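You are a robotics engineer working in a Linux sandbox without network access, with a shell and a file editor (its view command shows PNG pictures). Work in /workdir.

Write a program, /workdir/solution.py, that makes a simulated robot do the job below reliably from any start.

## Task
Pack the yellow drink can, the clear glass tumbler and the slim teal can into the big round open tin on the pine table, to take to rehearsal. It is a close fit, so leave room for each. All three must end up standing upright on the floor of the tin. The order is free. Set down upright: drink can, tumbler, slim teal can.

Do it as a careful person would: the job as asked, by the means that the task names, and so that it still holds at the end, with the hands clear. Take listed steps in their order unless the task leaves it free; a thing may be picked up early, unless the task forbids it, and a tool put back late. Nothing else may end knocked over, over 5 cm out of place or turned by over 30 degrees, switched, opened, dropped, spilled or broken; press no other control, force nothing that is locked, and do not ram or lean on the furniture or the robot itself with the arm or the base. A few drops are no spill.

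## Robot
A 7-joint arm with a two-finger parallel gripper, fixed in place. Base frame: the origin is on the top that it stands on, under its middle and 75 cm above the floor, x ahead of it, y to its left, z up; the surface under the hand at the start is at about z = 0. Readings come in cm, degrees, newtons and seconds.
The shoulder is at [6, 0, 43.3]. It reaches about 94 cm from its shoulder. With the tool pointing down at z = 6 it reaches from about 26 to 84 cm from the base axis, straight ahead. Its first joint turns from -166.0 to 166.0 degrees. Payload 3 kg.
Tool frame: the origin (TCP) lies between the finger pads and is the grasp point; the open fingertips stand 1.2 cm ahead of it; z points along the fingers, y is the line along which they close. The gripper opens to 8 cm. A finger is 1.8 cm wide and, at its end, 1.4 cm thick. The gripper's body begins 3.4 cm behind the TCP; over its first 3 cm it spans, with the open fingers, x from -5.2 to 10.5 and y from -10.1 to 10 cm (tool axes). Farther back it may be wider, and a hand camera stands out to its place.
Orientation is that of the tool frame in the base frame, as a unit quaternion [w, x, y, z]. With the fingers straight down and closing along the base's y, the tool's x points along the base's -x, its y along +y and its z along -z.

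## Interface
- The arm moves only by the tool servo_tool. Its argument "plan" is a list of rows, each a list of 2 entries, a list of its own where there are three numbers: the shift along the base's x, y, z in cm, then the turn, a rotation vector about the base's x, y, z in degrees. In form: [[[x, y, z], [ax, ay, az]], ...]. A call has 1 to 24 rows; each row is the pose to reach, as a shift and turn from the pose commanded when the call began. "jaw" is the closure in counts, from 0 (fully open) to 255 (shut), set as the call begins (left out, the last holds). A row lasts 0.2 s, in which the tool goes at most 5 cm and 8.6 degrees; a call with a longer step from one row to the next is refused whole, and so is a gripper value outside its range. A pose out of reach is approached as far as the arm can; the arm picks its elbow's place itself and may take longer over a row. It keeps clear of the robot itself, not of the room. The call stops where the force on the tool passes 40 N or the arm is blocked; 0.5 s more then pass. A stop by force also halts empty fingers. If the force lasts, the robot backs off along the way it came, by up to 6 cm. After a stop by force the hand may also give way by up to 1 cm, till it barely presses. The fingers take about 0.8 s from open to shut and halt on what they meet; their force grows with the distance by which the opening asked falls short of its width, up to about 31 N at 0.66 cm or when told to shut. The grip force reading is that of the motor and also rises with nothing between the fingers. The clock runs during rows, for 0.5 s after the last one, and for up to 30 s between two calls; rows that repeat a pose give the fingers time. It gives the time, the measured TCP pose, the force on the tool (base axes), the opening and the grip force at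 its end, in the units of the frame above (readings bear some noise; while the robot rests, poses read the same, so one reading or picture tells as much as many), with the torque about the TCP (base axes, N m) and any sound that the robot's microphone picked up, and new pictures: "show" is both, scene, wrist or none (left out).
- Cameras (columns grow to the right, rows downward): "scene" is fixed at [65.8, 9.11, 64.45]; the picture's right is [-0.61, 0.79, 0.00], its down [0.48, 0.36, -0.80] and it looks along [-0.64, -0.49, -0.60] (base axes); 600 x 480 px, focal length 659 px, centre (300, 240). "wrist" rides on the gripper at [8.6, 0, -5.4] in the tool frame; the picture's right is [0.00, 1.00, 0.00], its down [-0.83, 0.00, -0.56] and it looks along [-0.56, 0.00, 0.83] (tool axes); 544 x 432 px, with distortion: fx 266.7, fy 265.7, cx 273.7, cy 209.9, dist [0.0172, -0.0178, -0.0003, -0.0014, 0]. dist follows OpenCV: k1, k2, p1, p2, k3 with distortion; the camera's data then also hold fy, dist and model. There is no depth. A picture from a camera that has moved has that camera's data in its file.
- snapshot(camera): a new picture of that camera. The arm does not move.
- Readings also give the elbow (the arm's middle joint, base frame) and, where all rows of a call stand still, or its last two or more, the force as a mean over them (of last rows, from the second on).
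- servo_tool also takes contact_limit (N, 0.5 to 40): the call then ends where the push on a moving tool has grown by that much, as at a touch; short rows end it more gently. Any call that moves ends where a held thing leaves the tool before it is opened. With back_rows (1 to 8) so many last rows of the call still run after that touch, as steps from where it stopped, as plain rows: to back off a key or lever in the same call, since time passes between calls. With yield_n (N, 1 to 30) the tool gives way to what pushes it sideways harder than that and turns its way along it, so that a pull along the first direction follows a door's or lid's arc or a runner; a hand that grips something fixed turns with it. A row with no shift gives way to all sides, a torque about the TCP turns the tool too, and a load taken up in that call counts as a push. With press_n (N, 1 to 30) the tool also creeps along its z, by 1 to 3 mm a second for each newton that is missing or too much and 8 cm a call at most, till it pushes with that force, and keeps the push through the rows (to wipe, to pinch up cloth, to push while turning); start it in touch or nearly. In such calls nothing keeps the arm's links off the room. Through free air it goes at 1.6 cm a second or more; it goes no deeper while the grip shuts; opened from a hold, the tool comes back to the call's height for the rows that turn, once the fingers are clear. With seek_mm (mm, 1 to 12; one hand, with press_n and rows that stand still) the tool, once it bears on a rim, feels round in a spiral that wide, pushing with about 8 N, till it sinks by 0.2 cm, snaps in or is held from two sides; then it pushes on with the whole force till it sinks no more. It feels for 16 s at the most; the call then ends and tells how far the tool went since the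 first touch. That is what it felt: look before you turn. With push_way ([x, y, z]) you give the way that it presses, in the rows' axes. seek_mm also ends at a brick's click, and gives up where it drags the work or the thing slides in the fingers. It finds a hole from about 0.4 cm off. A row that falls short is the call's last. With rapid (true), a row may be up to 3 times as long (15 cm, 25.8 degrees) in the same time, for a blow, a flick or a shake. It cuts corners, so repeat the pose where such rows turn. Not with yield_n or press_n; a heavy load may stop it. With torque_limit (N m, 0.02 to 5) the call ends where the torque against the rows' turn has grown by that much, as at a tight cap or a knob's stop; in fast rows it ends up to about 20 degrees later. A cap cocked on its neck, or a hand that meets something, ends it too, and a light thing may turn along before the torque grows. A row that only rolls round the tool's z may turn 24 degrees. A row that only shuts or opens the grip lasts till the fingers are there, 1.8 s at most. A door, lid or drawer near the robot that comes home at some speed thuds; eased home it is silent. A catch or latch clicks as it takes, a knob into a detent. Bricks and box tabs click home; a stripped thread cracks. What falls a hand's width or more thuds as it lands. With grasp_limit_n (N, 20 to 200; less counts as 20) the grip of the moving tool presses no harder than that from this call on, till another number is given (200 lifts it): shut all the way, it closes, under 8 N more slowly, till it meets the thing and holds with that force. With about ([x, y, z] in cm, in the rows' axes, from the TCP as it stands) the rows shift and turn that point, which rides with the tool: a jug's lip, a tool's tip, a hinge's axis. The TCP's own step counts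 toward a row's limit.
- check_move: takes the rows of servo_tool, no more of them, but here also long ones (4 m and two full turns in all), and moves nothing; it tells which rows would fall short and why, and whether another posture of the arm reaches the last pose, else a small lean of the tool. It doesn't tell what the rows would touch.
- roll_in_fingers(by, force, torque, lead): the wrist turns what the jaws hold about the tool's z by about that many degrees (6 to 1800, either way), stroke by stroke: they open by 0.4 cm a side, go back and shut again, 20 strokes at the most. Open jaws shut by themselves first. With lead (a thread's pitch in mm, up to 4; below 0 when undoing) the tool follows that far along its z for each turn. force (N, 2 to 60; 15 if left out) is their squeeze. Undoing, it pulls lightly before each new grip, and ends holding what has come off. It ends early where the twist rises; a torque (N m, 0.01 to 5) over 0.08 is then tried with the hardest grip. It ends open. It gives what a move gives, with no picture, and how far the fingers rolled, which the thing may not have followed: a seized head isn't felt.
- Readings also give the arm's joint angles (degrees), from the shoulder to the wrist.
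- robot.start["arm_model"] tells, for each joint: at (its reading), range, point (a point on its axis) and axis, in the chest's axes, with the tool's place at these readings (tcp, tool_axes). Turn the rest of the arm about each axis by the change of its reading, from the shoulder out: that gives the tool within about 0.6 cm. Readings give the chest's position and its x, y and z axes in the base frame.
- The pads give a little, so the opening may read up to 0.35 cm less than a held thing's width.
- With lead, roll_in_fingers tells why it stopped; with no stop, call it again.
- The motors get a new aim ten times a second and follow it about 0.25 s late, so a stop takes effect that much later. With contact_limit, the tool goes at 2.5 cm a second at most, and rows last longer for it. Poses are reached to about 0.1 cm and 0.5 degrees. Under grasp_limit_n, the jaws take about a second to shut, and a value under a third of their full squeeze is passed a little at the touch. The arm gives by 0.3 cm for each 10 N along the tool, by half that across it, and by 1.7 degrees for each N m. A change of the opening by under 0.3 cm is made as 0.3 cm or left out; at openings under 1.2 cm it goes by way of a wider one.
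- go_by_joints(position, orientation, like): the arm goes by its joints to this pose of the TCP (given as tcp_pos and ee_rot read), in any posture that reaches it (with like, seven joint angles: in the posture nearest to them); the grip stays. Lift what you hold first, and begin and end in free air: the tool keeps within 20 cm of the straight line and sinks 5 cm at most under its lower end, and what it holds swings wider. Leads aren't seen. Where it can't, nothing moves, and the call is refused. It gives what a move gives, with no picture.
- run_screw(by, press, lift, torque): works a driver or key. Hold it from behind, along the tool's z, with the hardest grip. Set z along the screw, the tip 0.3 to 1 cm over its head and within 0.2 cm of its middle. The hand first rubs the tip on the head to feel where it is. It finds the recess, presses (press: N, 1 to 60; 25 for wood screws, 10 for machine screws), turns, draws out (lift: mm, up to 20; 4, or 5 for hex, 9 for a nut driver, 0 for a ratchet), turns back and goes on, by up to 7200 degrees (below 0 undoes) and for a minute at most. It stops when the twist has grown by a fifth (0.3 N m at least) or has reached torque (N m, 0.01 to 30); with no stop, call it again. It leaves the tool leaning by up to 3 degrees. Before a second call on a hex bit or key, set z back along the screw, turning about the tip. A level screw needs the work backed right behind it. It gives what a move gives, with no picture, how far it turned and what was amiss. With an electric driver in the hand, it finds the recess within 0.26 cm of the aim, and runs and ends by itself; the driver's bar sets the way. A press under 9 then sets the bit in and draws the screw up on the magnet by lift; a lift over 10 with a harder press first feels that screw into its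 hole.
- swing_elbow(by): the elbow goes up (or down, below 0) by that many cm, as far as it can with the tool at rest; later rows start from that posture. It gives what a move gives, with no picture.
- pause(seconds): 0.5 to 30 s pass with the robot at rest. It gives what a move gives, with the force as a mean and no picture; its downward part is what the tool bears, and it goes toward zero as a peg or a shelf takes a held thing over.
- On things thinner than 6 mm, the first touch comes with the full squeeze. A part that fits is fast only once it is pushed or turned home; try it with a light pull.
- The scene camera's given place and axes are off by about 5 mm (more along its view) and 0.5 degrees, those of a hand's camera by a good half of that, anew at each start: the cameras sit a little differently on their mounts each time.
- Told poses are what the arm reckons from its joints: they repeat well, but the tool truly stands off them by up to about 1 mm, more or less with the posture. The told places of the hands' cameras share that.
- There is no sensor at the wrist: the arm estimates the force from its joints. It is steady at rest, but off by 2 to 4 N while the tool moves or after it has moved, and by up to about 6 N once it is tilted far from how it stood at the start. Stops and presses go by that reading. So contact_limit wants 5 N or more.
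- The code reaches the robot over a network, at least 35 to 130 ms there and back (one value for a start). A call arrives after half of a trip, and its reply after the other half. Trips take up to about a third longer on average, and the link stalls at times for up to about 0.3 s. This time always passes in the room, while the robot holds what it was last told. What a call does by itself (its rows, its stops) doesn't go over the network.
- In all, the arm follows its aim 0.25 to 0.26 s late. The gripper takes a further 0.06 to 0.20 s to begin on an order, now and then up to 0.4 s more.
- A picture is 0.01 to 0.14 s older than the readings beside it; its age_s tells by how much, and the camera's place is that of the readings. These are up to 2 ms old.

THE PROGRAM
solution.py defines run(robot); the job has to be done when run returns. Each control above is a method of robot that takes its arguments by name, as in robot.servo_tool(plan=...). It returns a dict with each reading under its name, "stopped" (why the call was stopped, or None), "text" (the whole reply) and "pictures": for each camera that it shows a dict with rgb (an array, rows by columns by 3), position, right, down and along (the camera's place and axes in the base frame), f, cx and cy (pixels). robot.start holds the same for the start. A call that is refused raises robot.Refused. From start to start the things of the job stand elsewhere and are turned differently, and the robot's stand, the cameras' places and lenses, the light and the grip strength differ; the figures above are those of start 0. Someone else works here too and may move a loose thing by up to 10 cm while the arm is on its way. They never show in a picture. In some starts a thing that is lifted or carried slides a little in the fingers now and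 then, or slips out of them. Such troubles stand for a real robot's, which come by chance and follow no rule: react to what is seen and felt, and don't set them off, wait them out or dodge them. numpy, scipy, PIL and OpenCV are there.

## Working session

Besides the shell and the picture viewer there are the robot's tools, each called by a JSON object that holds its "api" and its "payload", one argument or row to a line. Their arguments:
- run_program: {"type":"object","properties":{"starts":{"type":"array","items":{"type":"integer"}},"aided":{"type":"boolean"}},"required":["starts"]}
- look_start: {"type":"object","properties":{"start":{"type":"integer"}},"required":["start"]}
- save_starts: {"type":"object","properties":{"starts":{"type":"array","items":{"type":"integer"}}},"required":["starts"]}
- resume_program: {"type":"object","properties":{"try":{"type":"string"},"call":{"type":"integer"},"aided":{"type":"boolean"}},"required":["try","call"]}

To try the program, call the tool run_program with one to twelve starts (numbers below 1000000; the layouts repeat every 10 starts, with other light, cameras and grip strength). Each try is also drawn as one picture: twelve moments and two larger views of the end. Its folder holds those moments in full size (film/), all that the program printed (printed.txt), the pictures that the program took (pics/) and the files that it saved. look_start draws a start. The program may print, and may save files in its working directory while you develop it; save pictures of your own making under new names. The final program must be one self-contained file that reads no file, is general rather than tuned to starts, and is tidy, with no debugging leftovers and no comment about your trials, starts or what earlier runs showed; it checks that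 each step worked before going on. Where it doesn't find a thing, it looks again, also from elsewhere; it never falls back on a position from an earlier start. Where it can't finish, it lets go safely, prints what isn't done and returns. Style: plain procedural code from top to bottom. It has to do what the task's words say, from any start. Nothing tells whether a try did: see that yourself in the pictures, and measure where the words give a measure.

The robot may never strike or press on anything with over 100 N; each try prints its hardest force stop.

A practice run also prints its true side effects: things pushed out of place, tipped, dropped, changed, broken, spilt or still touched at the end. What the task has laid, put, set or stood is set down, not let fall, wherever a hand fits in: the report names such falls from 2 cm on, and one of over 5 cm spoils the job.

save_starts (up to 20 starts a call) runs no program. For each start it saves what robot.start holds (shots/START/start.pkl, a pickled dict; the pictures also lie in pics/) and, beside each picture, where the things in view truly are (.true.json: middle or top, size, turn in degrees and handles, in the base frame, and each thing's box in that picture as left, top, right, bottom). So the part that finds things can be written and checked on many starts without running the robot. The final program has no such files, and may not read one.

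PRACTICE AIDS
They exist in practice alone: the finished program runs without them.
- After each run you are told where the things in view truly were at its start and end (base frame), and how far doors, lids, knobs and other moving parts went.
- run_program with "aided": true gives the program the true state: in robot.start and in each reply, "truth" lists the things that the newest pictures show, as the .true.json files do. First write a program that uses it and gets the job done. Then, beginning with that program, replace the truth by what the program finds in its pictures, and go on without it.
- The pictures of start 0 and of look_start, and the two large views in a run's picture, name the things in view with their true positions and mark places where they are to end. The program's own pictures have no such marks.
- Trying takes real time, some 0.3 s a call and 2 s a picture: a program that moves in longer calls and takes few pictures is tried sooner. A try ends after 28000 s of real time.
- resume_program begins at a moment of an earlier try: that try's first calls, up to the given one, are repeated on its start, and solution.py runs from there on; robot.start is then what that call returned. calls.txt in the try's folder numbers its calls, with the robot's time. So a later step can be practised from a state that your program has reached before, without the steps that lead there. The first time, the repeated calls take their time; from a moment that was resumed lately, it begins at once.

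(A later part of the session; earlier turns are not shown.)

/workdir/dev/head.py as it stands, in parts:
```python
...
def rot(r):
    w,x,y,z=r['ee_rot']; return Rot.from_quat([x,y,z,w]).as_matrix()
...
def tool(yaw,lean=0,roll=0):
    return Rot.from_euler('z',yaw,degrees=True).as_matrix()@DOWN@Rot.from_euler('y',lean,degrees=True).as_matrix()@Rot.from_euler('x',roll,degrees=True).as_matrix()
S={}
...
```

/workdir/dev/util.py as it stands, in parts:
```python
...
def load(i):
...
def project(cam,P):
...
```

{"api": "run_program", "payload": {
  "starts": [0],
  "aided": true
}}

```text
start 0: the program ran to its end; ended at 28 s after 13 calls; force stops 0; side effects: none; picture: runs/003_start0/film.png
truly, at the start (base frame, cm): drink can middle [13.9, -17.2, 5.8], turned -47.0 degrees; cookie tin top [6.4, -34.9, 0.4], turned 161.0 degrees; tumbler middle [37.5, -33.4, 4.6], turned -43.0 degrees; slim can middle [28.2, -49.4, 6.7], turned 50.0 degrees; tin of toffees middle [6.4, -34.9, 3.8], turned 161.0 degrees
truly, at the end (base frame, cm): drink can middle [13.9, -17.2, 5.8], turned -47.0 degrees; cookie tin top [6.4, -34.9, 0.4], turned 161.0 degrees; tumbler middle [3.8, -37.5, 5.0], turned -44.0 degrees; slim can middle [28.2, -49.4, 6.7], turned 50.0 degrees; tin of toffees middle [6.4, -34.9, 3.8], turned 161.0 degrees; lid middle [-12.7, -19.8, 0.9], turned -135.0 degrees
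]  
 t 13.2 [40.06, -30.83, 7.81] F [-1.5, 0.8, 2.3] T [-0.28, 0.09, -0.06] w 0.36 30.9 q [-47.1, 32.7, 2.3, 139.5, -16.2, 8.2, 15.6]  
time: 13.2
tcp_pos: [40.06, -30.83, 7.81]
ee_rot: [-0.003, 0.38, 0.925, -0.008]
force: [-1.5, 0.8, 2.3]
mean force: [-0.95, 0.77, 1.36]
wrist_torque: [-0.28, 0.09, -0.06]
gripper_width: 0.36
grasp_force: 30.9
joint angles: [-47.1, 32.7, 2.3, 139.5, -16.2, 8.2, 15.6]
elbow: [22.59, -17.4, 65.39]
joints allow a turn about the tool's z of: [160.0, -260.0]
chest position: [-0.03, -0.01, 43.32]
chest axes: [[1.0, 0.0, 0.0], [0.0, 1.0, 0.0], [0.0, 0.0, 1.0]]
 t 15.0 [40.2, -30.69, 19.52] F [0.6, 1.3, -3.7] T [-0.02, -0.06, -0.07] w 0.36 30.9 q [-57.0, 12.5, 13.9, 145.1, -4.8, 22.8, 6.0]  
[{'name': 'tumbler', 'centre': [37.7, -33.1, 16.2], 'size': [8.0, 7.8, 9.2], 'yaw': -43.0, 'tilt': 4, 'foot_top_z': [11.3, 21.0]}]
 t 18.0 [6.19, -34.99, 20.11] F [1.0, 0.3, -3.4] T [0.17, -0.02, 0.05] w 0.36 31.1 q [-80.0, -2.1, -10.1, 165.3, -2.1, 16.6, -42.7]  
[{'name': 'tumbler', 'centre': [3.7, -37.5, 16.9], 'size': [8.0, 7.8, 9.2], 'yaw': -43.0, 'tilt': 3, 'foot_top_z': [12.1, 21.7]}]
 t 22.8 [6.33, -35.06, 9.59] F [0.9, 0.5, -2.1] T [-0.01, -0.03, 0.17] w 0.36 31.4 q [-88.9, 23.3, 0.2, 159.8, 3.0, -3.3, -46.8]  
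 t 24.8 [6.26, -35.05, 8.41] F [-0.7, -0.1, -2.2] T [-0.01, -0.12, -0.12] w 0.36 30.9 q [-89.2, 26.0, 0.4, 158.9, 2.8, -5.0, -46.8] stopped in row 7: the force on the tool changed by as much as was asked; the commanded pose now lies on the row's line, as far along as the tool got 
time: 24.8
tcp_pos: [6.26, -35.05, 8.41]
ee_rot: [0.0, 0.382, 0.924, -0.001]
force: [-0.7, -0.1, -2.2]
wrist_torque: [-0.01, -0.12, -0.12]
gripper_width: 0.36
grasp_force: 30.9
joint angles: [-89.2, 26.0, 0.4, 158.9, 2.8, -5.0, -46.8]
elbow: [6.32, -21.29, 68.1]
joints allow a turn about the tool's z of: [220.0, -220.0]
chest position: [-0.03, -0.01, 43.32]
chest axes: [[1.0, 0.0, 0.0], [0.0, 1.0, 0.0], [0.0, 0.0, 1.0]]
stopped in row 7: the force on the tool changed by as much as was asked; the commanded pose now lies on the row's line, as far along as the tool got
[{'name': 'tumbler', 'centre': [3.8, -37.5, 5.2], 'size': [8.0, 7.8, 9.2], 'yaw': -43.0, 'tilt': 3, 'foot_top_z': [0.4, 10.0]}]
 t 25.9 [6.26, -35.06, 8.41] F [-0.4, -0.1, -0.7] T [0.0, -0.11, -0.1] w 2.64 0.0 q [-89.2, 26.0, 0.4, 158.9, 2.8, -5.0, -46.8]  
 t 27.6 [6.26, -34.98, 20.04] F [-0.8, -0.4, -0.5] T [0.04, -0.15, -0.06] w 2.64 0.2 q [-85.6, -1.9, -4.1, 165.2, -0.8, 16.6, -44.0]
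```

```bash
cd /workdir/runs/003_start0; ls . pics film | tr '\n' ' '; head -8 printed.txt; python3 -c "
import cv2,numpy as np,glob
fs=sorted(glob.glob('pics/*scene.png'))
ims=[cv2.imread(f) for f in fs[1:4]]
g=lambda im:(255*(im/255.)**0.7).astype('u1')
cv2.imwrite('/tmp/a.png',g(np.hstack(ims)))
fs=sorted(glob.glob('pics/*wrist.png'))
ims=[cv2.imread(f) for f in fs]
print(fs)
ims=[ims[i] for i in (1,2,4,5,7,10)]
cv2.imwrite('/tmp/b.png',np.vstack([np.hstack(ims[:3]),np.hstack(ims[3:])]))
"
```

```text
.: calls.txt film film.png log.pkl pics printed.txt solution.py  film: 00_0s.png 01_2s.png 02_6s.png 03_9s.png 04_10s.png 05_12s.png 06_15s.png 07_18s.png 08_23s.png 09_25s.png 10_28s.png 11_28s.png  pics: 000_scene.json 000_scene.png 000_wrist.json 000_wrist.png 001_scene.json 001_scene.png 002_scene.json 002_scene.png 003_scene.json 003_scene.png 004_scene.json 004_scene.png 004_wrist.json 004_wrist.png 005_scene.json 005_scene.png 005_wrist.json 005_wrist.png 006_scene.json 006_scene.png 006_wrist.json 006_wrist.png 007_scene.json 007_scene.png 007_wrist.json 007_wrist.png 008_scene.json 008_scene.png 008_wrist.json 008_wrist.png 009_scene.json 009_scene.png 009_wrist.json 009_wrist.png 010_scene.json 010_scene.png 010_wrist.json 010_wrist.png 011_scene.json 011_scene.png 011_wrist.json 011_wrist.png 012_scene.json 012_scene.png 012_wrist.json 012_wrist.png 013_scene.json 013_scene.png 013_wrist.json 013_wrist.png  t 2.2 [39.06, -11.33, 30.31] F [0.6, -1.0, -2.0] T [-0.03, -0.05, 0.01] w 8.01 0.1 q [-50.8, -26.7, 36.0, 162.7, 22.8, 41.7, 17.3]  
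 t 4.0 [39.15, -11.4, 30.31] F [0.1, 1.0, -0.6] T [-0.13, -0.03, -0.01] w 8.01 0.0 q [-43.3, -24.3, 27.3, 162.6, 16.7, 40.8, -23.5]  
 t 5.8 [39.12, -11.36, 30.23] F [0.3, 0.1, -0.1] T [0.04, -0.14, 0.06] w 8.01 0.0 q [-36.0, -23.1, 19.0, 162.9, 11.7, 40.0, -65.1]  
 t 8.6 [40.02, -30.8, 19.68] F [1.0, -0.1, -0.2] T [0.19, 0.21, -0.04] w 8.01 0.1 q [-53.6, 12.0, 10.5, 145.4, -6.2, 22.6, 8.1]  
 t 9.6 [40.18, -30.79, 11.81] F [-0.5, 0.7, 0.8] T [-0.18, -0.08, 0.17] w 3.99 0.0 q [-52.2, 25.8, 7.5, 142.0, -14.1, 12.7, 13.2]  
 t 12.0 [40.1, -30.77, 7.69] F [-0.3, 0.9, 0.0] T [-0.11, -0.1, 0.03] w 3.99 0.0 q [-49.2, 33.0, 4.1, 139.5, -15.7, 7.8, 14.4]  
 t 13.2 [40.06, -30.83, 7.81] F [-1.5, 0.8, 2.3] T [-0.28, 0.09, -0.06] w 0.36 30.9 q [-47.1, 32.7, 2.3, 139.5, -16.2, 8.2, 15.6]  
time: 13.2
['pics/000_wrist.png', 'pics/004_wrist.png', 'pics/005_wrist.png', 'pics/006_wrist.png', 'pics/007_wrist.png', 'pics/008_wrist.png', 'pics/009_wrist.png', 'pics/010_wrist.png', 'pics/011_wrist.png', 'pics/012_wrist.png', 'pics/013_wrist.png']
```

View /tmp/a.png

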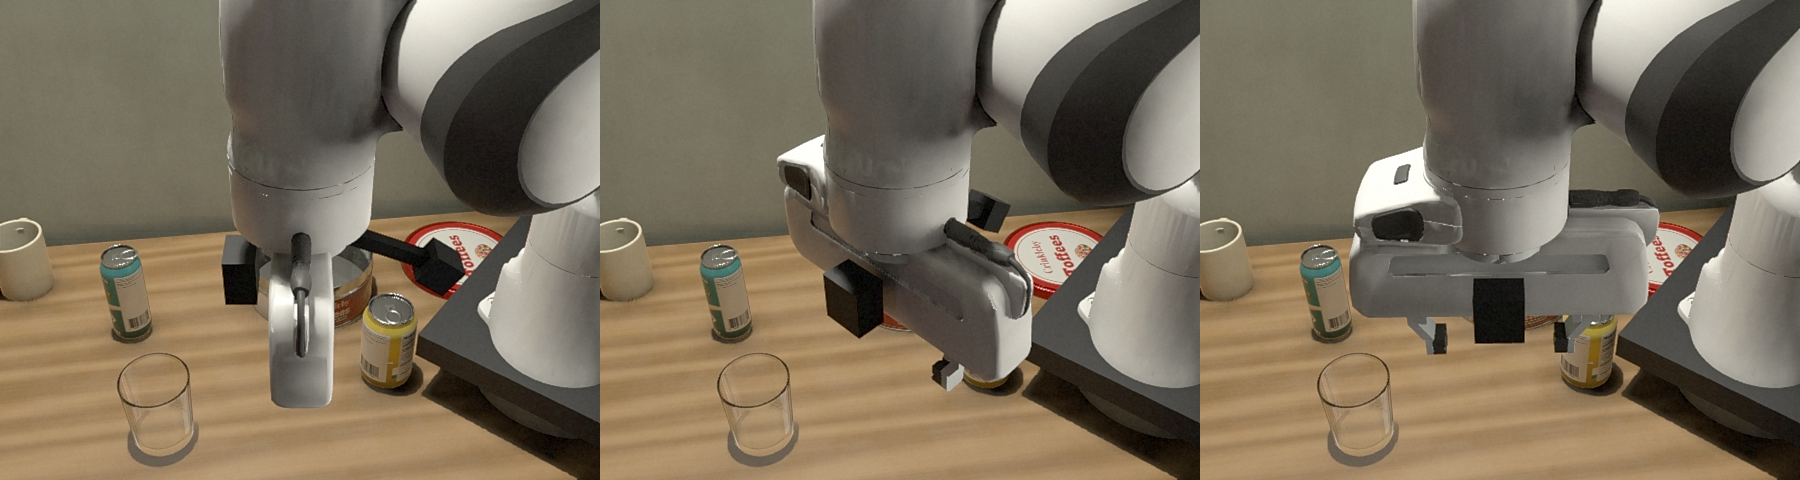

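View /tmp/b.png

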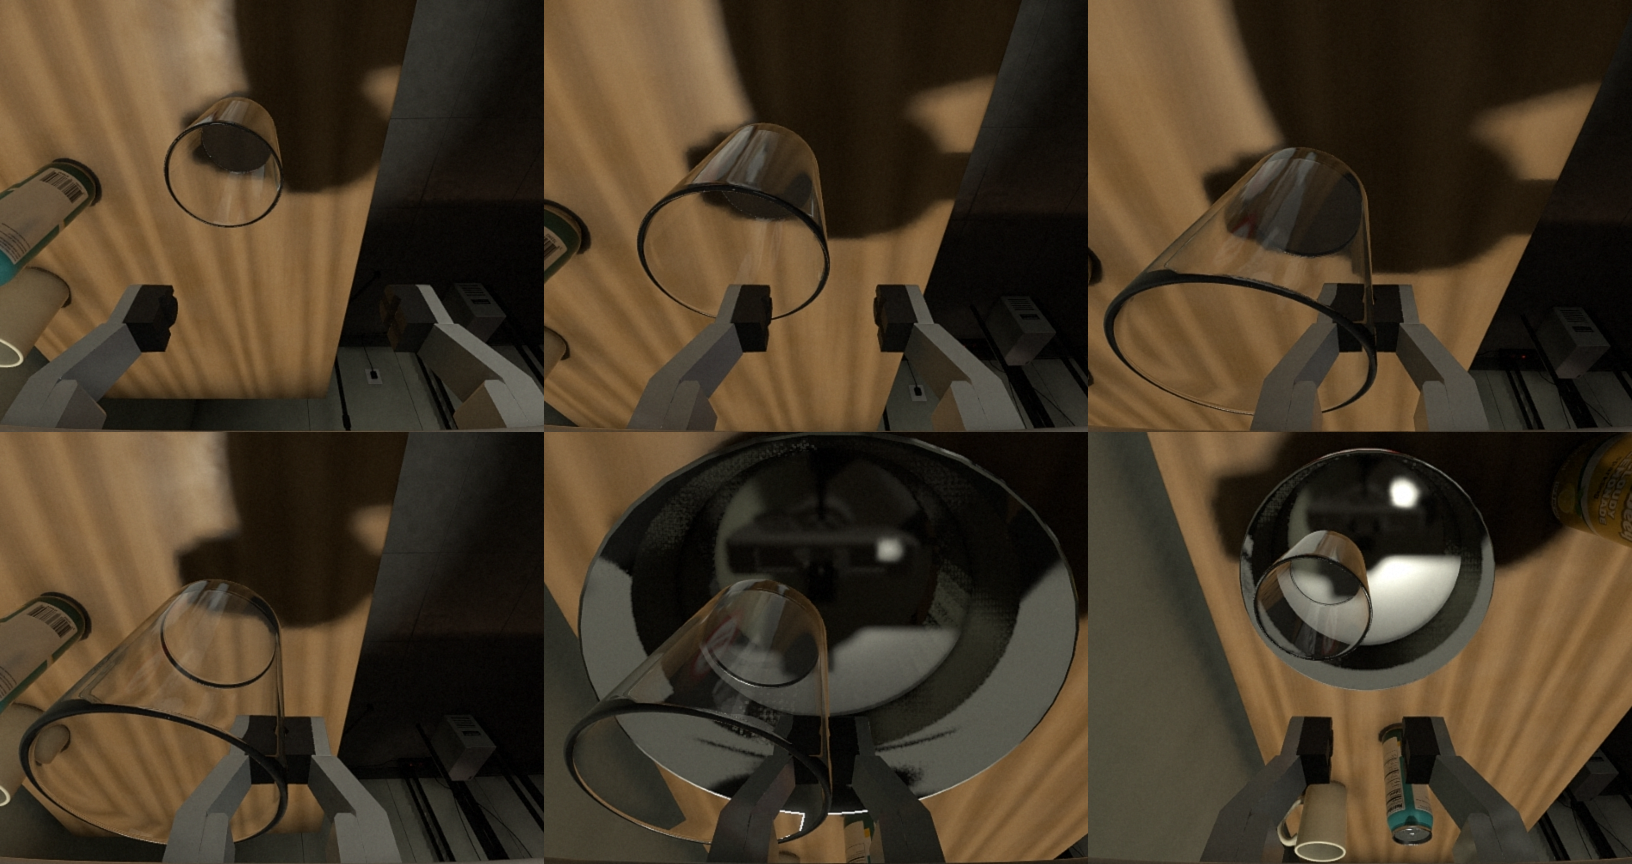

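```bash
cd /workdir; cat dev/head.py > solution.py; cat >> solution.py <<'EOF'
import re
def row(r,p,R):
    return [list(map(float,np.array(p)-r['tcp_pos'])),list(map(float,Rot.from_matrix(R@rot(r).T).as_rotvec(degrees=True)))]
def run(robot):
    r=S['r']=robot.start
    out=[]
    for az in (-88,20):
      e=np.array([np.cos(np.radians(az)),np.sin(np.radians(az)),0]); o=np.array([6.,0,0])
      for flip in (0,90,180):
        for lean in (0,15,25,35,45):
          line=[]
          for z in (8,11,15,20,26,34):
            tl=Rot.from_rotvec(np.cross([0,0,1],e)*lean,degrees=True).as_matrix()
            R=tl@tool(az+flip)
            m=o+e*45+[0,0,30]
            plan=[row(r,[45,0,35],tool(0)),row(r,o+45*np.array([np.cos(np.radians(az/2)),np.sin(np.radians(az/2)),0])+[0,0,30],tool(az/2)),row(r,m,tool(az)),row(r,m,tool(az+flip/2)),row(r,m,tool(az+flip)),row(r,o+e*42+[0,0,z],R),row(r,o+e*12+[0,0,z],R)]
            t=robot.check_move(plan=plan)['text']
            k=re.search(r'row (\d+): (.*?); short by ([\d.]+) cm and ([\d.]+)',t)
            line.append('%s/%4.1f/%s/%s'%(k[1],12+float(k[3]),k[4][:-2],k[2].replace('the arm would meet the robot\'s body','b')[:10]) if k else 'ok')
          print(az,flip,lean,' '.join(line))
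    az=20; e=np.array([np.cos(np.radians(az)),np.sin(np.radians(az)),0])
    for flip in (0,90):
      for lean in (0,15,30,45):
        line=[]
        for z in (8,11,20,30):
            tl=Rot.from_rotvec(np.cross([0,0,1],e)*-lean,degrees=True).as_matrix()
            R=tl@tool(az+flip); m=o+e*50+[0,0,30]
            plan=[row(r,[45,0,35],tool(0)),row(r,m,tool(az)),row(r,m,tool(az+flip)),row(r,o+e*60+[0,0,z],R),row(r,o+e*100+[0,0,z],R)]
            t=robot.check_move(plan=plan)['text']
            k=re.search(r'row (\d+): (.*?); short by ([\d.]+) cm and ([\d.]+)',t)
            line.append('%s/%4.1f/%s'%(k[1],100-float(k[3]),k[4][:-2]) if k else 'ok')
        print('far',flip,lean,' '.join(line))
EOF
```

```text
(no output)
```

{"api": "run_program", "payload": {
  "starts": [3],
  "aided": true
}}

```text
start 3: the program ran to its end; ended at 16 s after 212 calls; force stops 0; side effects: none; picture: runs/004_start3/film.png
truly, at the start (base frame, cm): drink can middle [22.1, 8.1, 5.8], turned 31.0 degrees; cookie tin top [56.1, 11.0, 0.4], turned 25.0 degrees; tumbler middle [31.2, 20.4, 4.6], turned 45.0 degrees; slim can middle [39.4, 27.6, 6.7], turned 47.0 degrees; tin of toffees middle [56.1, 11.0, 3.8], turned 25.0 degrees; lid middle [23.3, -16.3, 0.9], turned -45.0 degrees
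truly, at the end (base frame, cm): drink can middle [22.1, 8.1, 5.8], turned 31.0 degrees; cookie tin top [56.1, 11.0, 0.4], turned 25.0 degrees; tumbler middle [31.2, 20.4, 4.6], turned 45.0 degrees; slim can middle [39.4, 27.6, 6.7], turned 47.0 degrees; tin of toffees middle [56.1, 11.0, 3.8], turned 25.0 degrees; lid middle [23.3, -16.3, 0.9], turned -45.0 degrees
/19.5/0/joint 2, 4 7/17.6/0/b
-88 90 25 7/18.7/0/b 7/16.2/0/b 7/15.5/0/joint 4 at 7/16.5/0/joint 4 at 7/15.5/0/joint 2, 4 7/15.3/0/b
-88 90 35 7/18.4/0/b 7/14.5/0/b 7/15.8/0/joint 4 at 7/12.6/0/b 7/12.3/0/b 7/13.1/0/b
-88 90 45 7/17.0/0/b 7/13.7/0/b 7/13.7/0/b ok ok ok
-88 180 0 7/14.5/0/b 7/17.0/0/b 7/27.2/0/joint 4, 7 7/28.1/0/b 7/28.2/0/b 7/25.2/0/b
-88 180 15 7/18.2/0/joint 4, 7 7/20.3/0/joint 4, 7 7/22.1/0/joint 4, 7 7/22.8/0/b 7/23.1/0/b 7/18.7/0/joint 4, 7
-88 180 25 7/14.7/0/b 7/16.5/0/joint 4, 7 7/18.2/0/joint 4, 7 7/18.9/0/b 7/19.5/0/b 7/14.9/0/joint 4, 7
-88 180 35 7/14.8/0/b 7/14.3/0/b 7/14.2/0/joint 4, 7 7/15.1/0/b 7/15.6/0/b ok
-88 180 45 7/14.8/0/b 7/14.2/0/b ok ok ok ok
20 0 0 7/21.1/0/b 7/21.2/0/b 7/22.0/0/joint 4 at 7/26.2/0/b 7/28.9/0/b 7/23.2/0/joint 4 at
20 0 15 7/19.2/0/b 7/18.9/0/b 7/19.4/0/joint 4 at 7/21.9/0/b 7/23.2/0/b 7/19.8/0/b
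20 0 25 7/17.2/0/b 7/17.8/0/joint 4 at 7/15.9/0/b 7/18.1/0/b 7/19.5/0/b 7/15.8/0/b
20 0 35 7/15.4/0/b 7/14.8/0/b ok 7/14.2/0/b 7/15.8/0/b 7/12.3/0/b
20 0 45 7/13.6/0/b 7/12.6/0/b ok ok ok ok
20 90 0 7/20.8/0/b 7/20.6/0/b 7/22.0/0/joint 4 at 7/26.2/0/b 7/28.9/0/b 7/23.0/0/joint 4 at
20 90 15 7/18.7/0/b 7/19.0/0/b 7/19.4/0/joint 4 at 7/21.8/0/b 7/23.2/0/b 7/19.8/0/b
20 90 25 7/17.8/0/b 7/17.9/0/joint 4 at 7/16.1/0/b 7/18.1/0/b 7/19.5/0/b 7/15.8/0/b
20 90 35 7/16.2/0/b 7/15.7/0/b 7/15.7/0/joint 4 at 7/14.2/0/b 7/15.7/0/b 7/12.5/0/b
20 90 45 7/14.5/0/b 7/14.7/0/b 7/15.1/0/b 7/12.9/0/joint 4 at 7/12.7/0/joint 4 at ok
20 180 0 5/12.2/9/joint 2, 7 5/12.2/9/joint 2, 7 5/12.2/9/joint 2, 7 5/12.2/9/joint 2, 7 5/12.2/9/joint 2, 7 5/12.2/9/joint 2, 7
20 180 15 5/12.2/9/joint 2, 7 5/12.2/9/joint 2, 7 5/12.2/9/joint 2, 7 5/12.2/9/joint 2, 7 5/12.2/9/joint 2, 7 5/12.2/9/joint 2, 7
20 180 25 5/12.2/9/joint 2, 7 5/12.2/9/joint 2, 7 5/12.2/9/joint 2, 7 5/12.2/9/joint 2, 7 5/12.2/9/joint 2, 7 5/12.2/9/joint 2, 7
20 180 35 5/12.2/9/joint 2, 7 5/12.2/9/joint 2, 7 5/12.2/9/joint 2, 7 5/12.2/9/joint 2, 7 5/12.2/9/joint 2, 7 5/12.2/9/joint 2, 7
20 180 45 5/12.2/9/joint 2, 7 5/12.2/9/joint 2, 7 5/12.2/9/joint 2, 7 5/12.2/9/joint 2, 7 5/12.2/9/joint 2, 7 5/12.2/9/joint 2, 7
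far 0 0 5/79.3/0 5/79.8/0 5/80.7/0 5/80.4/0
far 0 15 5/83.6/0 5/84.3/0 5/85.6/0 5/85.7/0
far 0 30 5/86.6/0 5/87.4/0 5/89.2/0 5/89.9/0
far 0 45 5/87.2/0 5/88.5/0 5/91.0/0 5/92.6/0
far 90 0 5/79.3/0 5/79.8/0 5/80.7/0 5/80.4/0
far 90 15 5/83.7/0 5/84.2/0 5/85.6/0 5/85.7/0
far 90 30 5/86.6/0 5/87.4/0 5/89.2/0 5/89.9/0
far 90 45 5/87.2/0 5/88.5/0 5/91.0/0 5/92.6/0
```

```bash
cd /workdir/runs; cat $(ls -d */ | tail -1)printed.txt
```

```text
-88 0 0 7/21.5/0/joint 4, 6 7/21.3/0/joint 4, 6 7/22.0/0/joint 4 at 7/25.7/0/joint 4 at 7/25.5/0/joint 2, 4 7/22.4/0/joint 2, 4
-88 0 15 7/17.8/0/b 7/17.2/0/b 7/19.4/0/joint 4 at 7/20.4/0/joint 4 at 7/19.5/0/joint 2, 4 7/17.9/0/b
-88 0 25 7/15.9/0/b 7/15.3/0/b 7/15.5/0/joint 4 at 7/16.5/0/joint 4 at 7/15.5/0/joint 2, 4 7/15.1/0/b
-88 0 35 7/14.8/0/b 7/14.3/0/b 7/12.8/0/b ok 7/12.6/0/b 7/12.9/0/b
-88 0 45 7/14.8/0/b 7/14.2/0/b ok ok ok ok
-88 90 0 7/21.5/0/joint 4, 6 7/19.2/0/b 7/22.0/0/joint 4 at 7/25.7/0/joint 4 at 7/25.5/0/joint 2, 4 7/22.4/0/joint 2, 4
-88 90 15 7/18.7/0/b 7/17.6/0/b 7/19.4/0/joint 4 at 7/20.4/0/joint 4 at 7/19.5/0/joint 2, 4 7/17.6/0/b
-88 90 25 7/18.7/0/b 7/16.2/0/b 7/15.5/0/joint 4 at 7/16.5/0/joint 4 at 7/15.5/0/joint 2, 4 7/15.3/0/b
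-88 90 35 7/18.4/0/b 7/14.5/0/b 7/15.8/0/joint 4 at 7/12.6/0/b 7/12.3/0/b 7/13.1/0/b
-88 90 45 7/17.0/0/b 7/13.7/0/b 7/13.7/0/b ok ok ok
-88 180 0 7/14.5/0/b 7/17.0/0/b 7/27.2/0/joint 4, 7 7/28.1/0/b 7/28.2/0/b 7/25.2/0/b
-88 180 15 7/18.2/0/joint 4, 7 7/20.3/0/joint 4, 7 7/22.1/0/joint 4, 7 7/22.8/0/b 7/23.1/0/b 7/18.7/0/joint 4, 7
-88 180 25 7/14.7/0/b 7/16.5/0/joint 4, 7 7/18.2/0/joint 4, 7 7/18.9/0/b 7/19.5/0/b 7/14.9/0/joint 4, 7
-88 180 35 7/14.8/0/b 7/14.3/0/b 7/14.2/0/joint 4, 7 7/15.1/0/b 7/15.6/0/b ok
-88 180 45 7/14.8/0/b 7/14.2/0/b ok ok ok ok
20 0 0 7/21.1/0/b 7/21.2/0/b 7/22.0/0/joint 4 at 7/26.2/0/b 7/28.9/0/b 7/23.2/0/joint 4 at
20 0 15 7/19.2/0/b 7/18.9/0/b 7/19.4/0/joint 4 at 7/21.9/0/b 7/23.2/0/b 7/19.8/0/b
20 0 25 7/17.2/0/b 7/17.8/0/joint 4 at 7/15.9/0/b 7/18.1/0/b 7/19.5/0/b 7/15.8/0/b
20 0 35 7/15.4/0/b 7/14.8/0/b ok 7/14.2/0/b 7/15.8/0/b 7/12.3/0/b
20 0 45 7/13.6/0/b 7/12.6/0/b ok ok ok ok
20 90 0 7/20.8/0/b 7/20.6/0/b 7/22.0/0/joint 4 at 7/26.2/0/b 7/28.9/0/b 7/23.0/0/joint 4 at
20 90 15 7/18.7/0/b 7/19.0/0/b 7/19.4/0/joint 4 at 7/21.8/0/b 7/23.2/0/b 7/19.8/0/b
20 90 25 7/17.8/0/b 7/17.9/0/joint 4 at 7/16.1/0/b 7/18.1/0/b 7/19.5/0/b 7/15.8/0/b
20 90 35 7/16.2/0/b 7/15.7/0/b 7/15.7/0/joint 4 at 7/14.2/0/b 7/15.7/0/b 7/12.5/0/b
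20 90 45 7/14.5/0/b 7/14.7/0/b 7/15.1/0/b 7/12.9/0/joint 4 at 7/12.7/0/joint 4 at ok
20 180 0 5/12.2/9/joint 2, 7 5/12.2/9/joint 2, 7 5/12.2/9/joint 2, 7 5/12.2/9/joint 2, 7 5/12.2/9/joint 2, 7 5/12.2/9/joint 2, 7
20 180 15 5/12.2/9/joint 2, 7 5/12.2/9/joint 2, 7 5/12.2/9/joint 2, 7 5/12.2/9/joint 2, 7 5/12.2/9/joint 2, 7 5/12.2/9/joint 2, 7
20 180 25 5/12.2/9/joint 2, 7 5/12.2/9/joint 2, 7 5/12.2/9/joint 2, 7 5/12.2/9/joint 2, 7 5/12.2/9/joint 2, 7 5/12.2/9/joint 2, 7
20 180 35 5/12.2/9/joint 2, 7 5/12.2/9/joint 2, 7 5/12.2/9/joint 2, 7 5/12.2/9/joint 2, 7 5/12.2/9/joint 2, 7 5/12.2/9/joint 2, 7
20 180 45 5/12.2/9/joint 2, 7 5/12.2/9/joint 2, 7 5/12.2/9/joint 2, 7 5/12.2/9/joint 2, 7 5/12.2/9/joint 2, 7 5/12.2/9/joint 2, 7
far 0 0 5/79.3/0 5/79.8/0 5/80.7/0 5/80.4/0
far 0 15 5/83.6/0 5/84.3/0 5/85.6/0 5/85.7/0
far 0 30 5/86.6/0 5/87.4/0 5/89.2/0 5/89.9/0
far 0 45 5/87.2/0 5/88.5/0 5/91.0/0 5/92.6/0
far 90 0 5/79.3/0 5/79.8/0 5/80.7/0 5/80.4/0
far 90 15 5/83.7/0 5/84.2/0 5/85.6/0 5/85.7/0
far 90 30 5/86.6/0 5/87.4/0 5/89.2/0 5/89.9/0
far 90 45 5/87.2/0 5/88.5/0 5/91.0/0 5/92.6/0
```

{"api": "save_starts", "payload": {
  "starts": [20,21,22,23,24,25,26,27,28,29,30,31,32,33,34,35,36,37,38,39]
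}}

```text
shots/20: start.pkl, pics/000_scene.true.json, pics/000_wrist.true.json
shots/21: start.pkl, pics/000_scene.true.json, pics/000_wrist.true.json
shots/22: start.pkl, pics/000_scene.true.json, pics/000_wrist.true.json
shots/23: start.pkl, pics/000_scene.true.json, pics/000_wrist.true.json
shots/24: start.pkl, pics/000_scene.true.json, pics/000_wrist.true.json
shots/25: start.pkl, pics/000_scene.true.json, pics/000_wrist.true.json
shots/26: start.pkl, pics/000_scene.true.json, pics/000_wrist.true.json
shots/27: start.pkl, pics/000_scene.true.json, pics/000_wrist.true.json
shots/28: start.pkl, pics/000_scene.true.json, pics/000_wrist.true.json
shots/29: start.pkl, pics/000_scene.true.json, pics/000_wrist.true.json
shots/30: start.pkl, pics/000_scene.true.json, pics/000_wrist.true.json
shots/31: start.pkl, pics/000_scene.true.json, pics/000_wrist.true.json
shots/32: start.pkl, pics/000_scene.true.json, pics/000_wrist.true.json
shots/33: start.pkl, pics/000_scene.true.json, pics/000_wrist.true.json
shots/34: start.pkl, pics/000_scene.true.json, pics/000_wrist.true.json
shots/35: start.pkl, pics/000_scene.true.json, pics/000_wrist.true.json
shots/36: start.pkl, pics/000_scene.true.json, pics/000_wrist.true.json
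shots/37: start.pkl, pics/000_scene.true.json, pics/000_wrist.true.json
shots/38: start.pkl, pics/000_scene.true.json, pics/000_wrist.true.json
shots/39: start.pkl, pics/000_scene.true.json, pics/000_wrist.true.json
```

{"api": "save_starts", "payload": {
  "starts": [40,41,42,43,44,45,46,47,48,49,50,51,52,53,54,55,56,57,58,59]
}}

```text
shots/40: start.pkl, pics/000_scene.true.json, pics/000_wrist.true.json
shots/41: start.pkl, pics/000_scene.true.json, pics/000_wrist.true.json
shots/42: start.pkl, pics/000_scene.true.json, pics/000_wrist.true.json
shots/43: start.pkl, pics/000_scene.true.json, pics/000_wrist.true.json
shots/44: start.pkl, pics/000_scene.true.json, pics/000_wrist.true.json
shots/45: start.pkl, pics/000_scene.true.json, pics/000_wrist.true.json
shots/46: start.pkl, pics/000_scene.true.json, pics/000_wrist.true.json
shots/47: start.pkl, pics/000_scene.true.json, pics/000_wrist.true.json
shots/48: start.pkl, pics/000_scene.true.json, pics/000_wrist.true.json
shots/49: start.pkl, pics/000_scene.true.json, pics/000_wrist.true.json
shots/50: start.pkl, pics/000_scene.true.json, pics/000_wrist.true.json
shots/51: start.pkl, pics/000_scene.true.json, pics/000_wrist.true.json
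shots/52: start.pkl, pics/000_scene.true.json, pics/000_wrist.true.json
shots/53: start.pkl, pics/000_scene.true.json, pics/000_wrist.true.json
shots/54: start.pkl, pics/000_scene.true.json, pics/000_wrist.true.json
shots/55: start.pkl, pics/000_scene.true.json, pics/000_wrist.true.json
shots/56: start.pkl, pics/000_scene.true.json, pics/000_wrist.true.json
shots/57: start.pkl, pics/000_scene.true.json, pics/000_wrist.true.json
shots/58: start.pkl, pics/000_scene.true.json, pics/000_wrist.true.json
shots/59: start.pkl, pics/000_scene.true.json, pics/000_wrist.true.json
```

```bash
cd /workdir/dev; python3 -c "
from util import *
ims=[];ws=[]
for i in range(20,60):
    s,t=load(i)
    ims.append(cv2.resize(s['pictures']['scene']['rgb'][...,::-1],(180,144),interpolation=cv2.INTER_AREA))
    ws.append(cv2.resize(s['pictures']['wrist']['rgb'][...,::-1],(180,144),interpolation=cv2.INTER_AREA))
    print(i,s['tcp_pos'],s['ee_rot'][0],end='; ')
rows=[]
for k in range(4): rows+= [np.hstack(ims[k*10:k*10+10]),np.hstack(ws[k*10:k*10+10])]
cv2.imwrite('/tmp/a.png',np.vstack(rows))
"
```

```text
20 [-3.16, -40.92, 32.74] 0.0; 21 [53.3, 11.07, 32.1] 0.0; 22 [40.68, -5.33, 25.88] 0.0; 23 [49.93, 18.16, 26.73] -0.001; 24 [9.43, 51.93, 26.24] 0.0; 25 [46.03, 15.39, 26.76] 0.0; 26 [49.97, 25.2, 28.12] 0.0; 27 [41.34, 14.69, 27.02] 0.0; 28 [25.03, 47.61, 22.93] 0.0; 29 [15.11, 0.27, 49.71] -0.337; 30 [25.05, -44.66, 28.3] 0.0; 31 [51.04, 22.97, 22.55] 0.0; 32 [38.0, 35.9, 32.0] 0.0; 33 [51.63, 21.59, 24.16] 0.0; 34 [28.16, 32.72, 30.73] -0.001; 35 [48.46, 2.36, 23.47] 0.0; 36 [41.45, 25.19, 25.49] 0.0; 37 [48.55, 27.89, 29.5] 0.0; 38 [35.77, 31.32, 27.92] 0.0; 39 [15.17, 0.26, 49.76] -0.335; 40 [46.0, -15.39, 31.88] 0.0; 41 [40.98, 2.23, 31.17] 0.0; 42 [49.25, 6.79, 24.9] 0.001; 43 [50.28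, 24.48, 26.0] -0.002; 44 [25.23, 40.28, 26.43] 0.0; 45 [7.63, 46.54, 24.41] 0.0; 46 [45.61, 13.27, 33.13] 0.0; 47 [59.87, 30.5, 23.67] 0.0; 48 [38.98, 33.13, 30.84] 0.0; 49 [15.12, 0.29, 49.65] -0.337; 50 [-9.25, -32.29, 30.85] 0.0; 51 [41.04, 0.98, 26.45] 0.0; 52 [46.93, 12.32, 23.69] 0.0; 53 [52.42, 5.19, 31.93] 0.0; 54 [17.06, 51.9, 30.49] 0.0; 55 [11.57, 46.84, 32.98] 0.0; 56 [45.12, 1.74, 23.28] 0.0; 57 [37.17, 28.39, 27.51] 0.0; 58 [33.04, -6.15, 31.16] 0.0; 59 [15.11, 0.24, 49.72] -0.338; 
```

View /tmp/a.png

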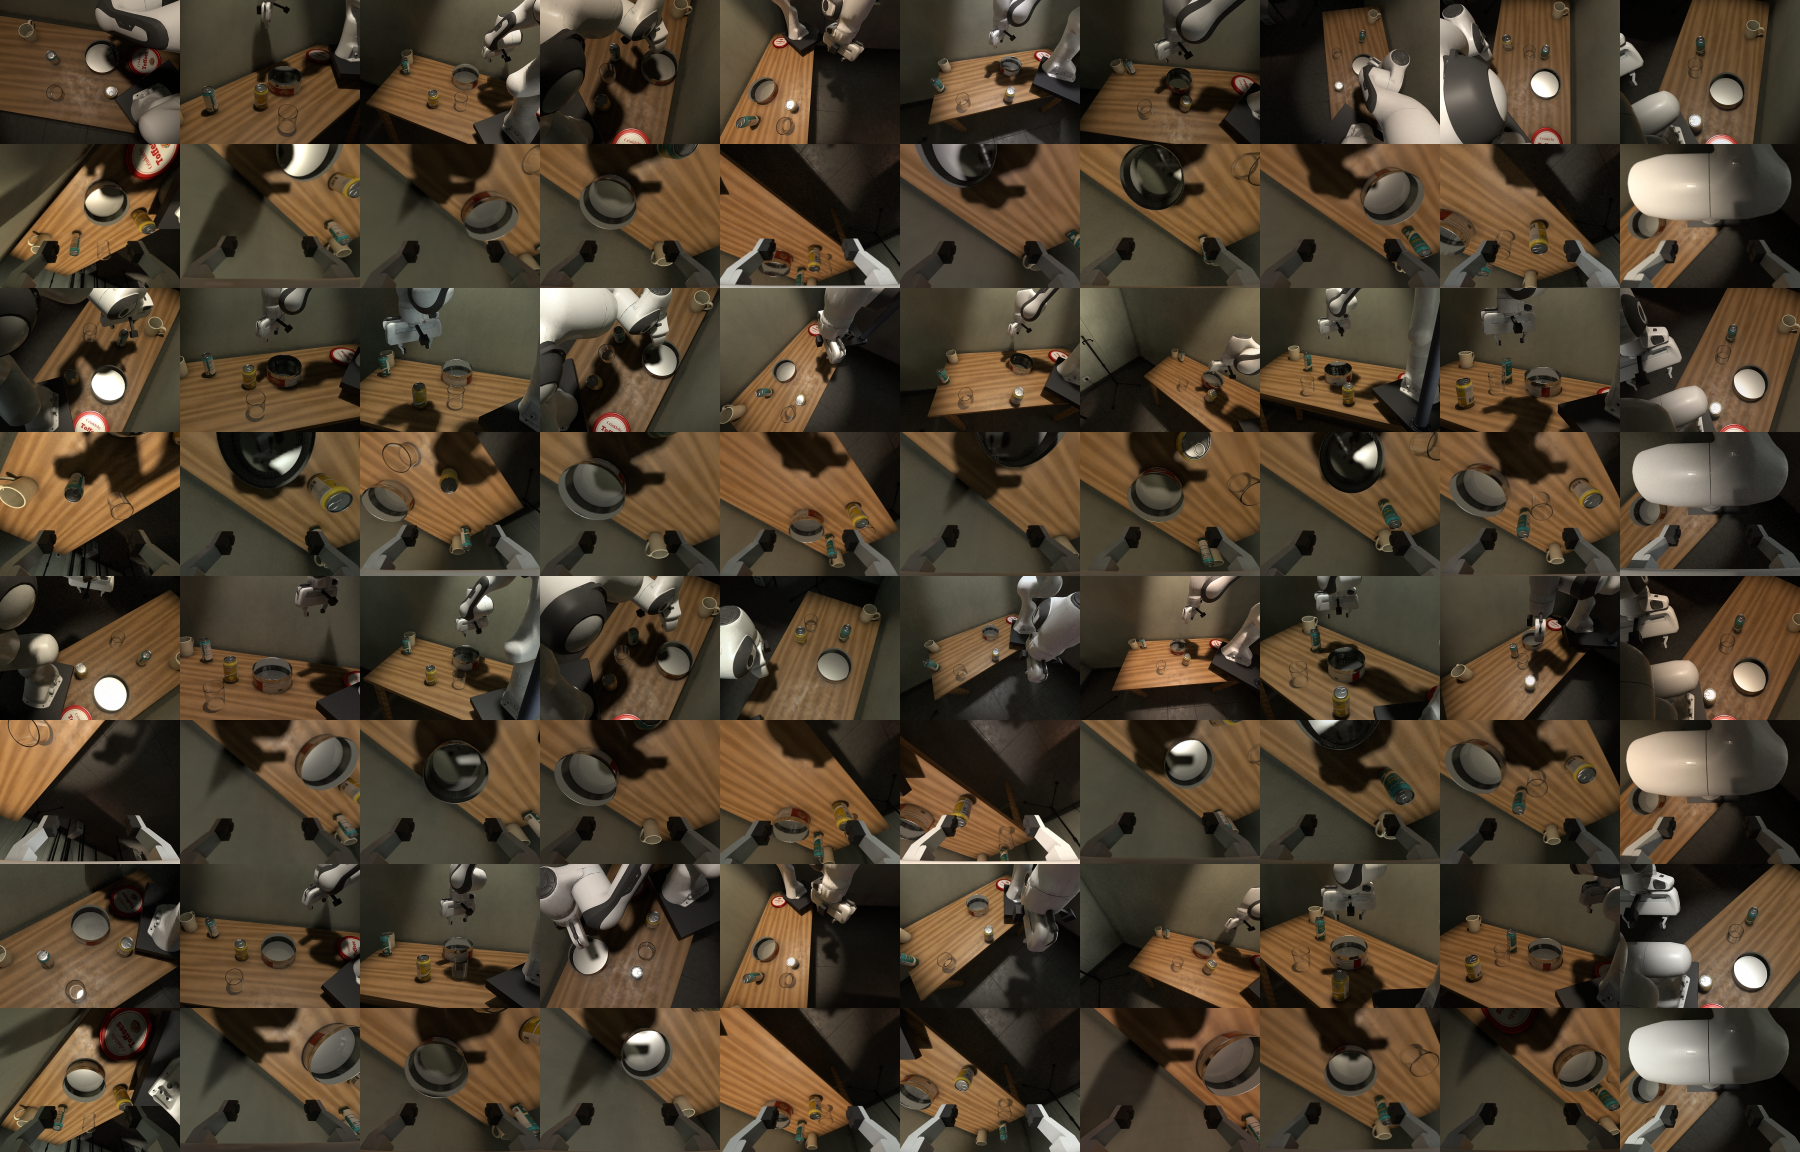

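```bash
cd /workdir/dev; cat > table.py <<'EOF'
from util import *
from scipy import ndimage
AXIS=np.array([6.,0.])
def top_view(cam,z,xs,ys,image=None):
    X,Y=np.meshgrid(xs,ys)
    u,v,d=project(cam,np.stack([X,Y,np.full_like(X,z)],-1))
    h,w=cam['rgb'].shape[:2]
    seen=(d>2)&(u>2)&(u<w-3)&(v>2)&(v<h-3)
    return cv2.remap(cam['rgb'] if image is None else image,u.astype('f4'),v.astype('f4'),cv2.INTER_LINEAR),seen
def find_table(cams,dbg=None):
    xs=np.arange(-45,115,.5); ys=np.arange(-105,105,.5)
    wood=np.zeros((len(ys),len(xs)),bool); hist=np.zeros(180)
    for cam in cams:
        im,seen=top_view(cam,0,xs,ys,cv2.GaussianBlur(cam['rgb'].astype('f4'),(0,0),1))
        L=np.log(im+4)
        warm=L[...,0]-L[...,2]; hue=(L[...,0]-L[...,1])/np.maximum(warm,.05)
        lit=seen&(im[...,0]>45)&(hue>.2)&(hue<.7)
        if lit.sum()<2000: continue
        level=max(.5,np.percentile(warm[lit],90)*.72)
        m=ndimage.binary_opening(lit&(warm>level),iterations=4)
        wood|=m
        g=cv2.GaussianBlur(L[...,0],(0,0),1)
        gx,gy=cv2.Sobel(g,cv2.CV_32F,1,0),cv2.Sobel(g,cv2.CV_32F,0,1)
        k=ndimage.binary_dilation(m,iterations=2)&ndimage.binary_erosion(seen,iterations=4)
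        hist+=np.bincount(np.round(np.degrees(np.arctan2(gy,gx))[k]).astype(int)%180,np.minimum(np.hypot(gx,gy)[k],.15),180)
        if dbg is not None: dbg.append((level,im,m))
    lab,n=ndimage.label(ndimage.binary_dilation(wood,iterations=8))
    wood&=lab==1+np.argmax(ndimage.sum(wood,lab,range(1,n+1)))
    iy,ix=np.nonzero(wood); P=np.c_[xs[ix],ys[iy]]-AXIS
    a=np.radians(np.argmax(ndimage.gaussian_filter1d(hist,2,mode='wrap')))
    n=np.array([np.cos(a),np.sin(a)])
    lo,hi=np.percentile(P@n,[.3,99.7])
    if -lo>hi: n,lo,hi=-n,-hi,-lo
    e=np.array([-n[1],n[0]])
    if (P@e).mean()<0: e=-e
    return dict(out=n,along=e,wall=hi,front=lo,near=np.percentile(P@e,.3),far=np.percentile(P@e,99.7)),wood
if __name__=='__main__':
  for L in range(10):
    o=[]
    for i in range(L,60,10):
        s,t=load(i); d=[]
        T,w=find_table([s['pictures']['scene'],s['pictures']['wrist']],d)
        o.append('%4.0f %4.1f %5.1f %3.0f'%(np.degrees(np.arctan2(*T['out'][::-1])),T['wall'],T['front'],T['far']))
    print(L,' | '.join(o))
EOF
time python3 table.py
```

```text
0 -134 41.4 -12.1 104 | -134 40.6 -12.3 105 | -134 42.1 -13.0 104 | -134 42.3 -12.2 105 | -134 42.4 -11.8 104 | -133 43.7 -12.0 105
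1  -43 35.9 -20.0 105 |  -42 37.3 -17.5  99 |  -43 36.5 -19.2 102 |  -43 35.4 -20.3 105 |  -42 35.7 -15.5 100 |  -42 36.5 -17.1  98
2  -42 41.4 -13.7  89 |  -43 39.8 -13.8  89 |  -44 40.3 -13.9  90 |  -43 39.5 -13.9  90 |  -43 40.4 -14.5  90 |  -42 42.3 -12.8  89
3  -43 39.9   2.5 104 |  -43 40.0 -13.9 103 |  -43 39.8 -12.6 104 |  -43 40.7 -14.9 104 |  -42 41.4 -13.8 105 |  -43 39.7 -15.5 104
4  -44 35.1 -20.2 105 |  -43 35.4 -19.4 105 |  -44 33.8 -20.8 104 |  -43 35.8 -18.9 105 |  -44 35.4 -19.8 106 |  -43 34.8 -20.4 105
5  -43 40.3 -15.6  91 |  -43 40.9 -14.7  91 |  -43 40.2 -14.8  91 |  -43 40.9 -15.3  91 |  -43 39.4 -16.2  90 |  -43 41.0 -14.8  90
6  -43 35.7 -19.2  99 |  -44 34.0 -20.1 100 |  -44 34.4 -19.2  99 |  -44 33.3 -20.5 100 |  -44 33.1 -21.1 100 |  -44 35.3 -19.9 100
7  -44 34.4 -20.1 105 |  -44 33.1 -21.7 105 |  -44 33.7 -20.3 105 |  -43 35.2 -20.3 106 |  -43 35.0 -20.6 104 |  -43 34.8 -19.6 105
8  -44 34.0 -20.5 104 |  -43 35.0 -20.1 105 |  -44 33.1 -20.6 104 |  -43 35.5 -19.7 105 |  -43 35.3 -21.1 105 |  -43 37.3 -17.5 104
9 -134 41.8 -12.0 102 | -134 41.6 -12.8 102 | -133 42.6 -12.5 103 | -134 42.6 -12.4 102 | -134 40.9 -12.7 104 | -134 42.8 -12.0 103
real	0m1.635s
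user	0m1.713s
sys	0m0.222s
```

```bash
cd /workdir/dev; python3 - <<'EOF'
s=open('table.py').read()
s=s.replace("""    n=np.array([np.cos(a),np.sin(a)])
    lo,hi""","""    ns=[np.array([np.cos(b),np.sin(b)]) for b in a+np.radians(np.arange(-4.1,4.2,.4))]
    n=max(ns,key=lambda n:np.sum(ndimage.gaussian_filter1d(np.histogram(P@n,1500,(-150,150))[0]*1.,4,order=1)**2))
    lo,hi""").replace("'%4.0f %4.1f","'%6.1f %4.1f")
open('table.py','w').write(s)
EOF
python3 table.py
```

```text
0 -135.3 40.3 -13.0 104 | -134.9 39.7 -13.3 105 | -134.5 41.4 -13.4 104 | -135.3 40.8 -13.3 105 | -134.9 41.5 -12.6 104 | -134.7 41.5 -13.0 105
1  -45.5 32.8 -21.2 105 |  -44.1 34.7 -18.7  99 |  -44.3 35.0 -19.9 102 |  -45.5 32.3 -21.6 106 |  -43.3 34.1 -17.1 101 |  -45.3 32.2 -21.3  99
2  -45.3 37.5 -16.9  90 |  -45.9 36.5 -17.1  89 |  -44.9 39.3 -14.7  90 |  -47.1 34.7 -19.0  91 |  -44.7 38.5 -15.8  90 |  -44.1 39.8 -14.6  90
3  -47.1 35.5  -2.9 106 |  -45.1 37.3 -16.0 104 |  -45.1 37.4 -14.2 105 |  -46.3 36.4 -16.5 105 |  -44.1 38.8 -15.1 105 |  -47.1 35.1 -17.9 106
4  -45.3 33.4 -20.8 105 |  -45.1 33.1 -21.3 105 |  -44.9 33.0 -21.5 104 |  -44.7 33.7 -20.5 105 |  -44.9 34.4 -20.7 106 |  -45.1 32.5 -21.7 105
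5  -44.3 39.1 -16.9  91 |  -44.7 39.0 -16.6  92 |  -45.5 37.5 -16.8  91 |  -45.1 38.1 -16.7  91 |  -44.7 37.8 -18.0  90 |  -45.1 38.9 -16.4  90
6  -44.7 34.0 -20.8  99 |  -45.3 32.5 -21.9 100 |  -44.9 33.3 -20.4 100 |  -45.3 31.8 -22.0 100 |  -45.3 31.9 -22.3 100 |  -45.7 33.3 -22.1 100
7  -44.9 33.3 -21.1 105 |  -44.1 33.0 -21.8 105 |  -44.9 32.6 -21.4 105 |  -44.3 33.6 -21.2 106 |  -46.7 30.8 -24.3 105 |  -45.5 31.7 -22.0 106
8  -46.9 30.9 -23.1 105 |  -44.7 33.0 -21.0 105 |  -45.3 31.5 -22.3 104 |  -45.1 32.7 -21.7 106 |  -47.1 30.5 -23.5 105 |  -45.9 33.7 -20.5 105
9 -134.5 41.3 -12.3 102 | -134.5 41.3 -13.2 102 | -133.9 41.5 -13.1 104 | -136.1 40.8 -13.5 103 | -134.9 40.4 -13.3 104 | -136.1 41.2 -13.4 103
```

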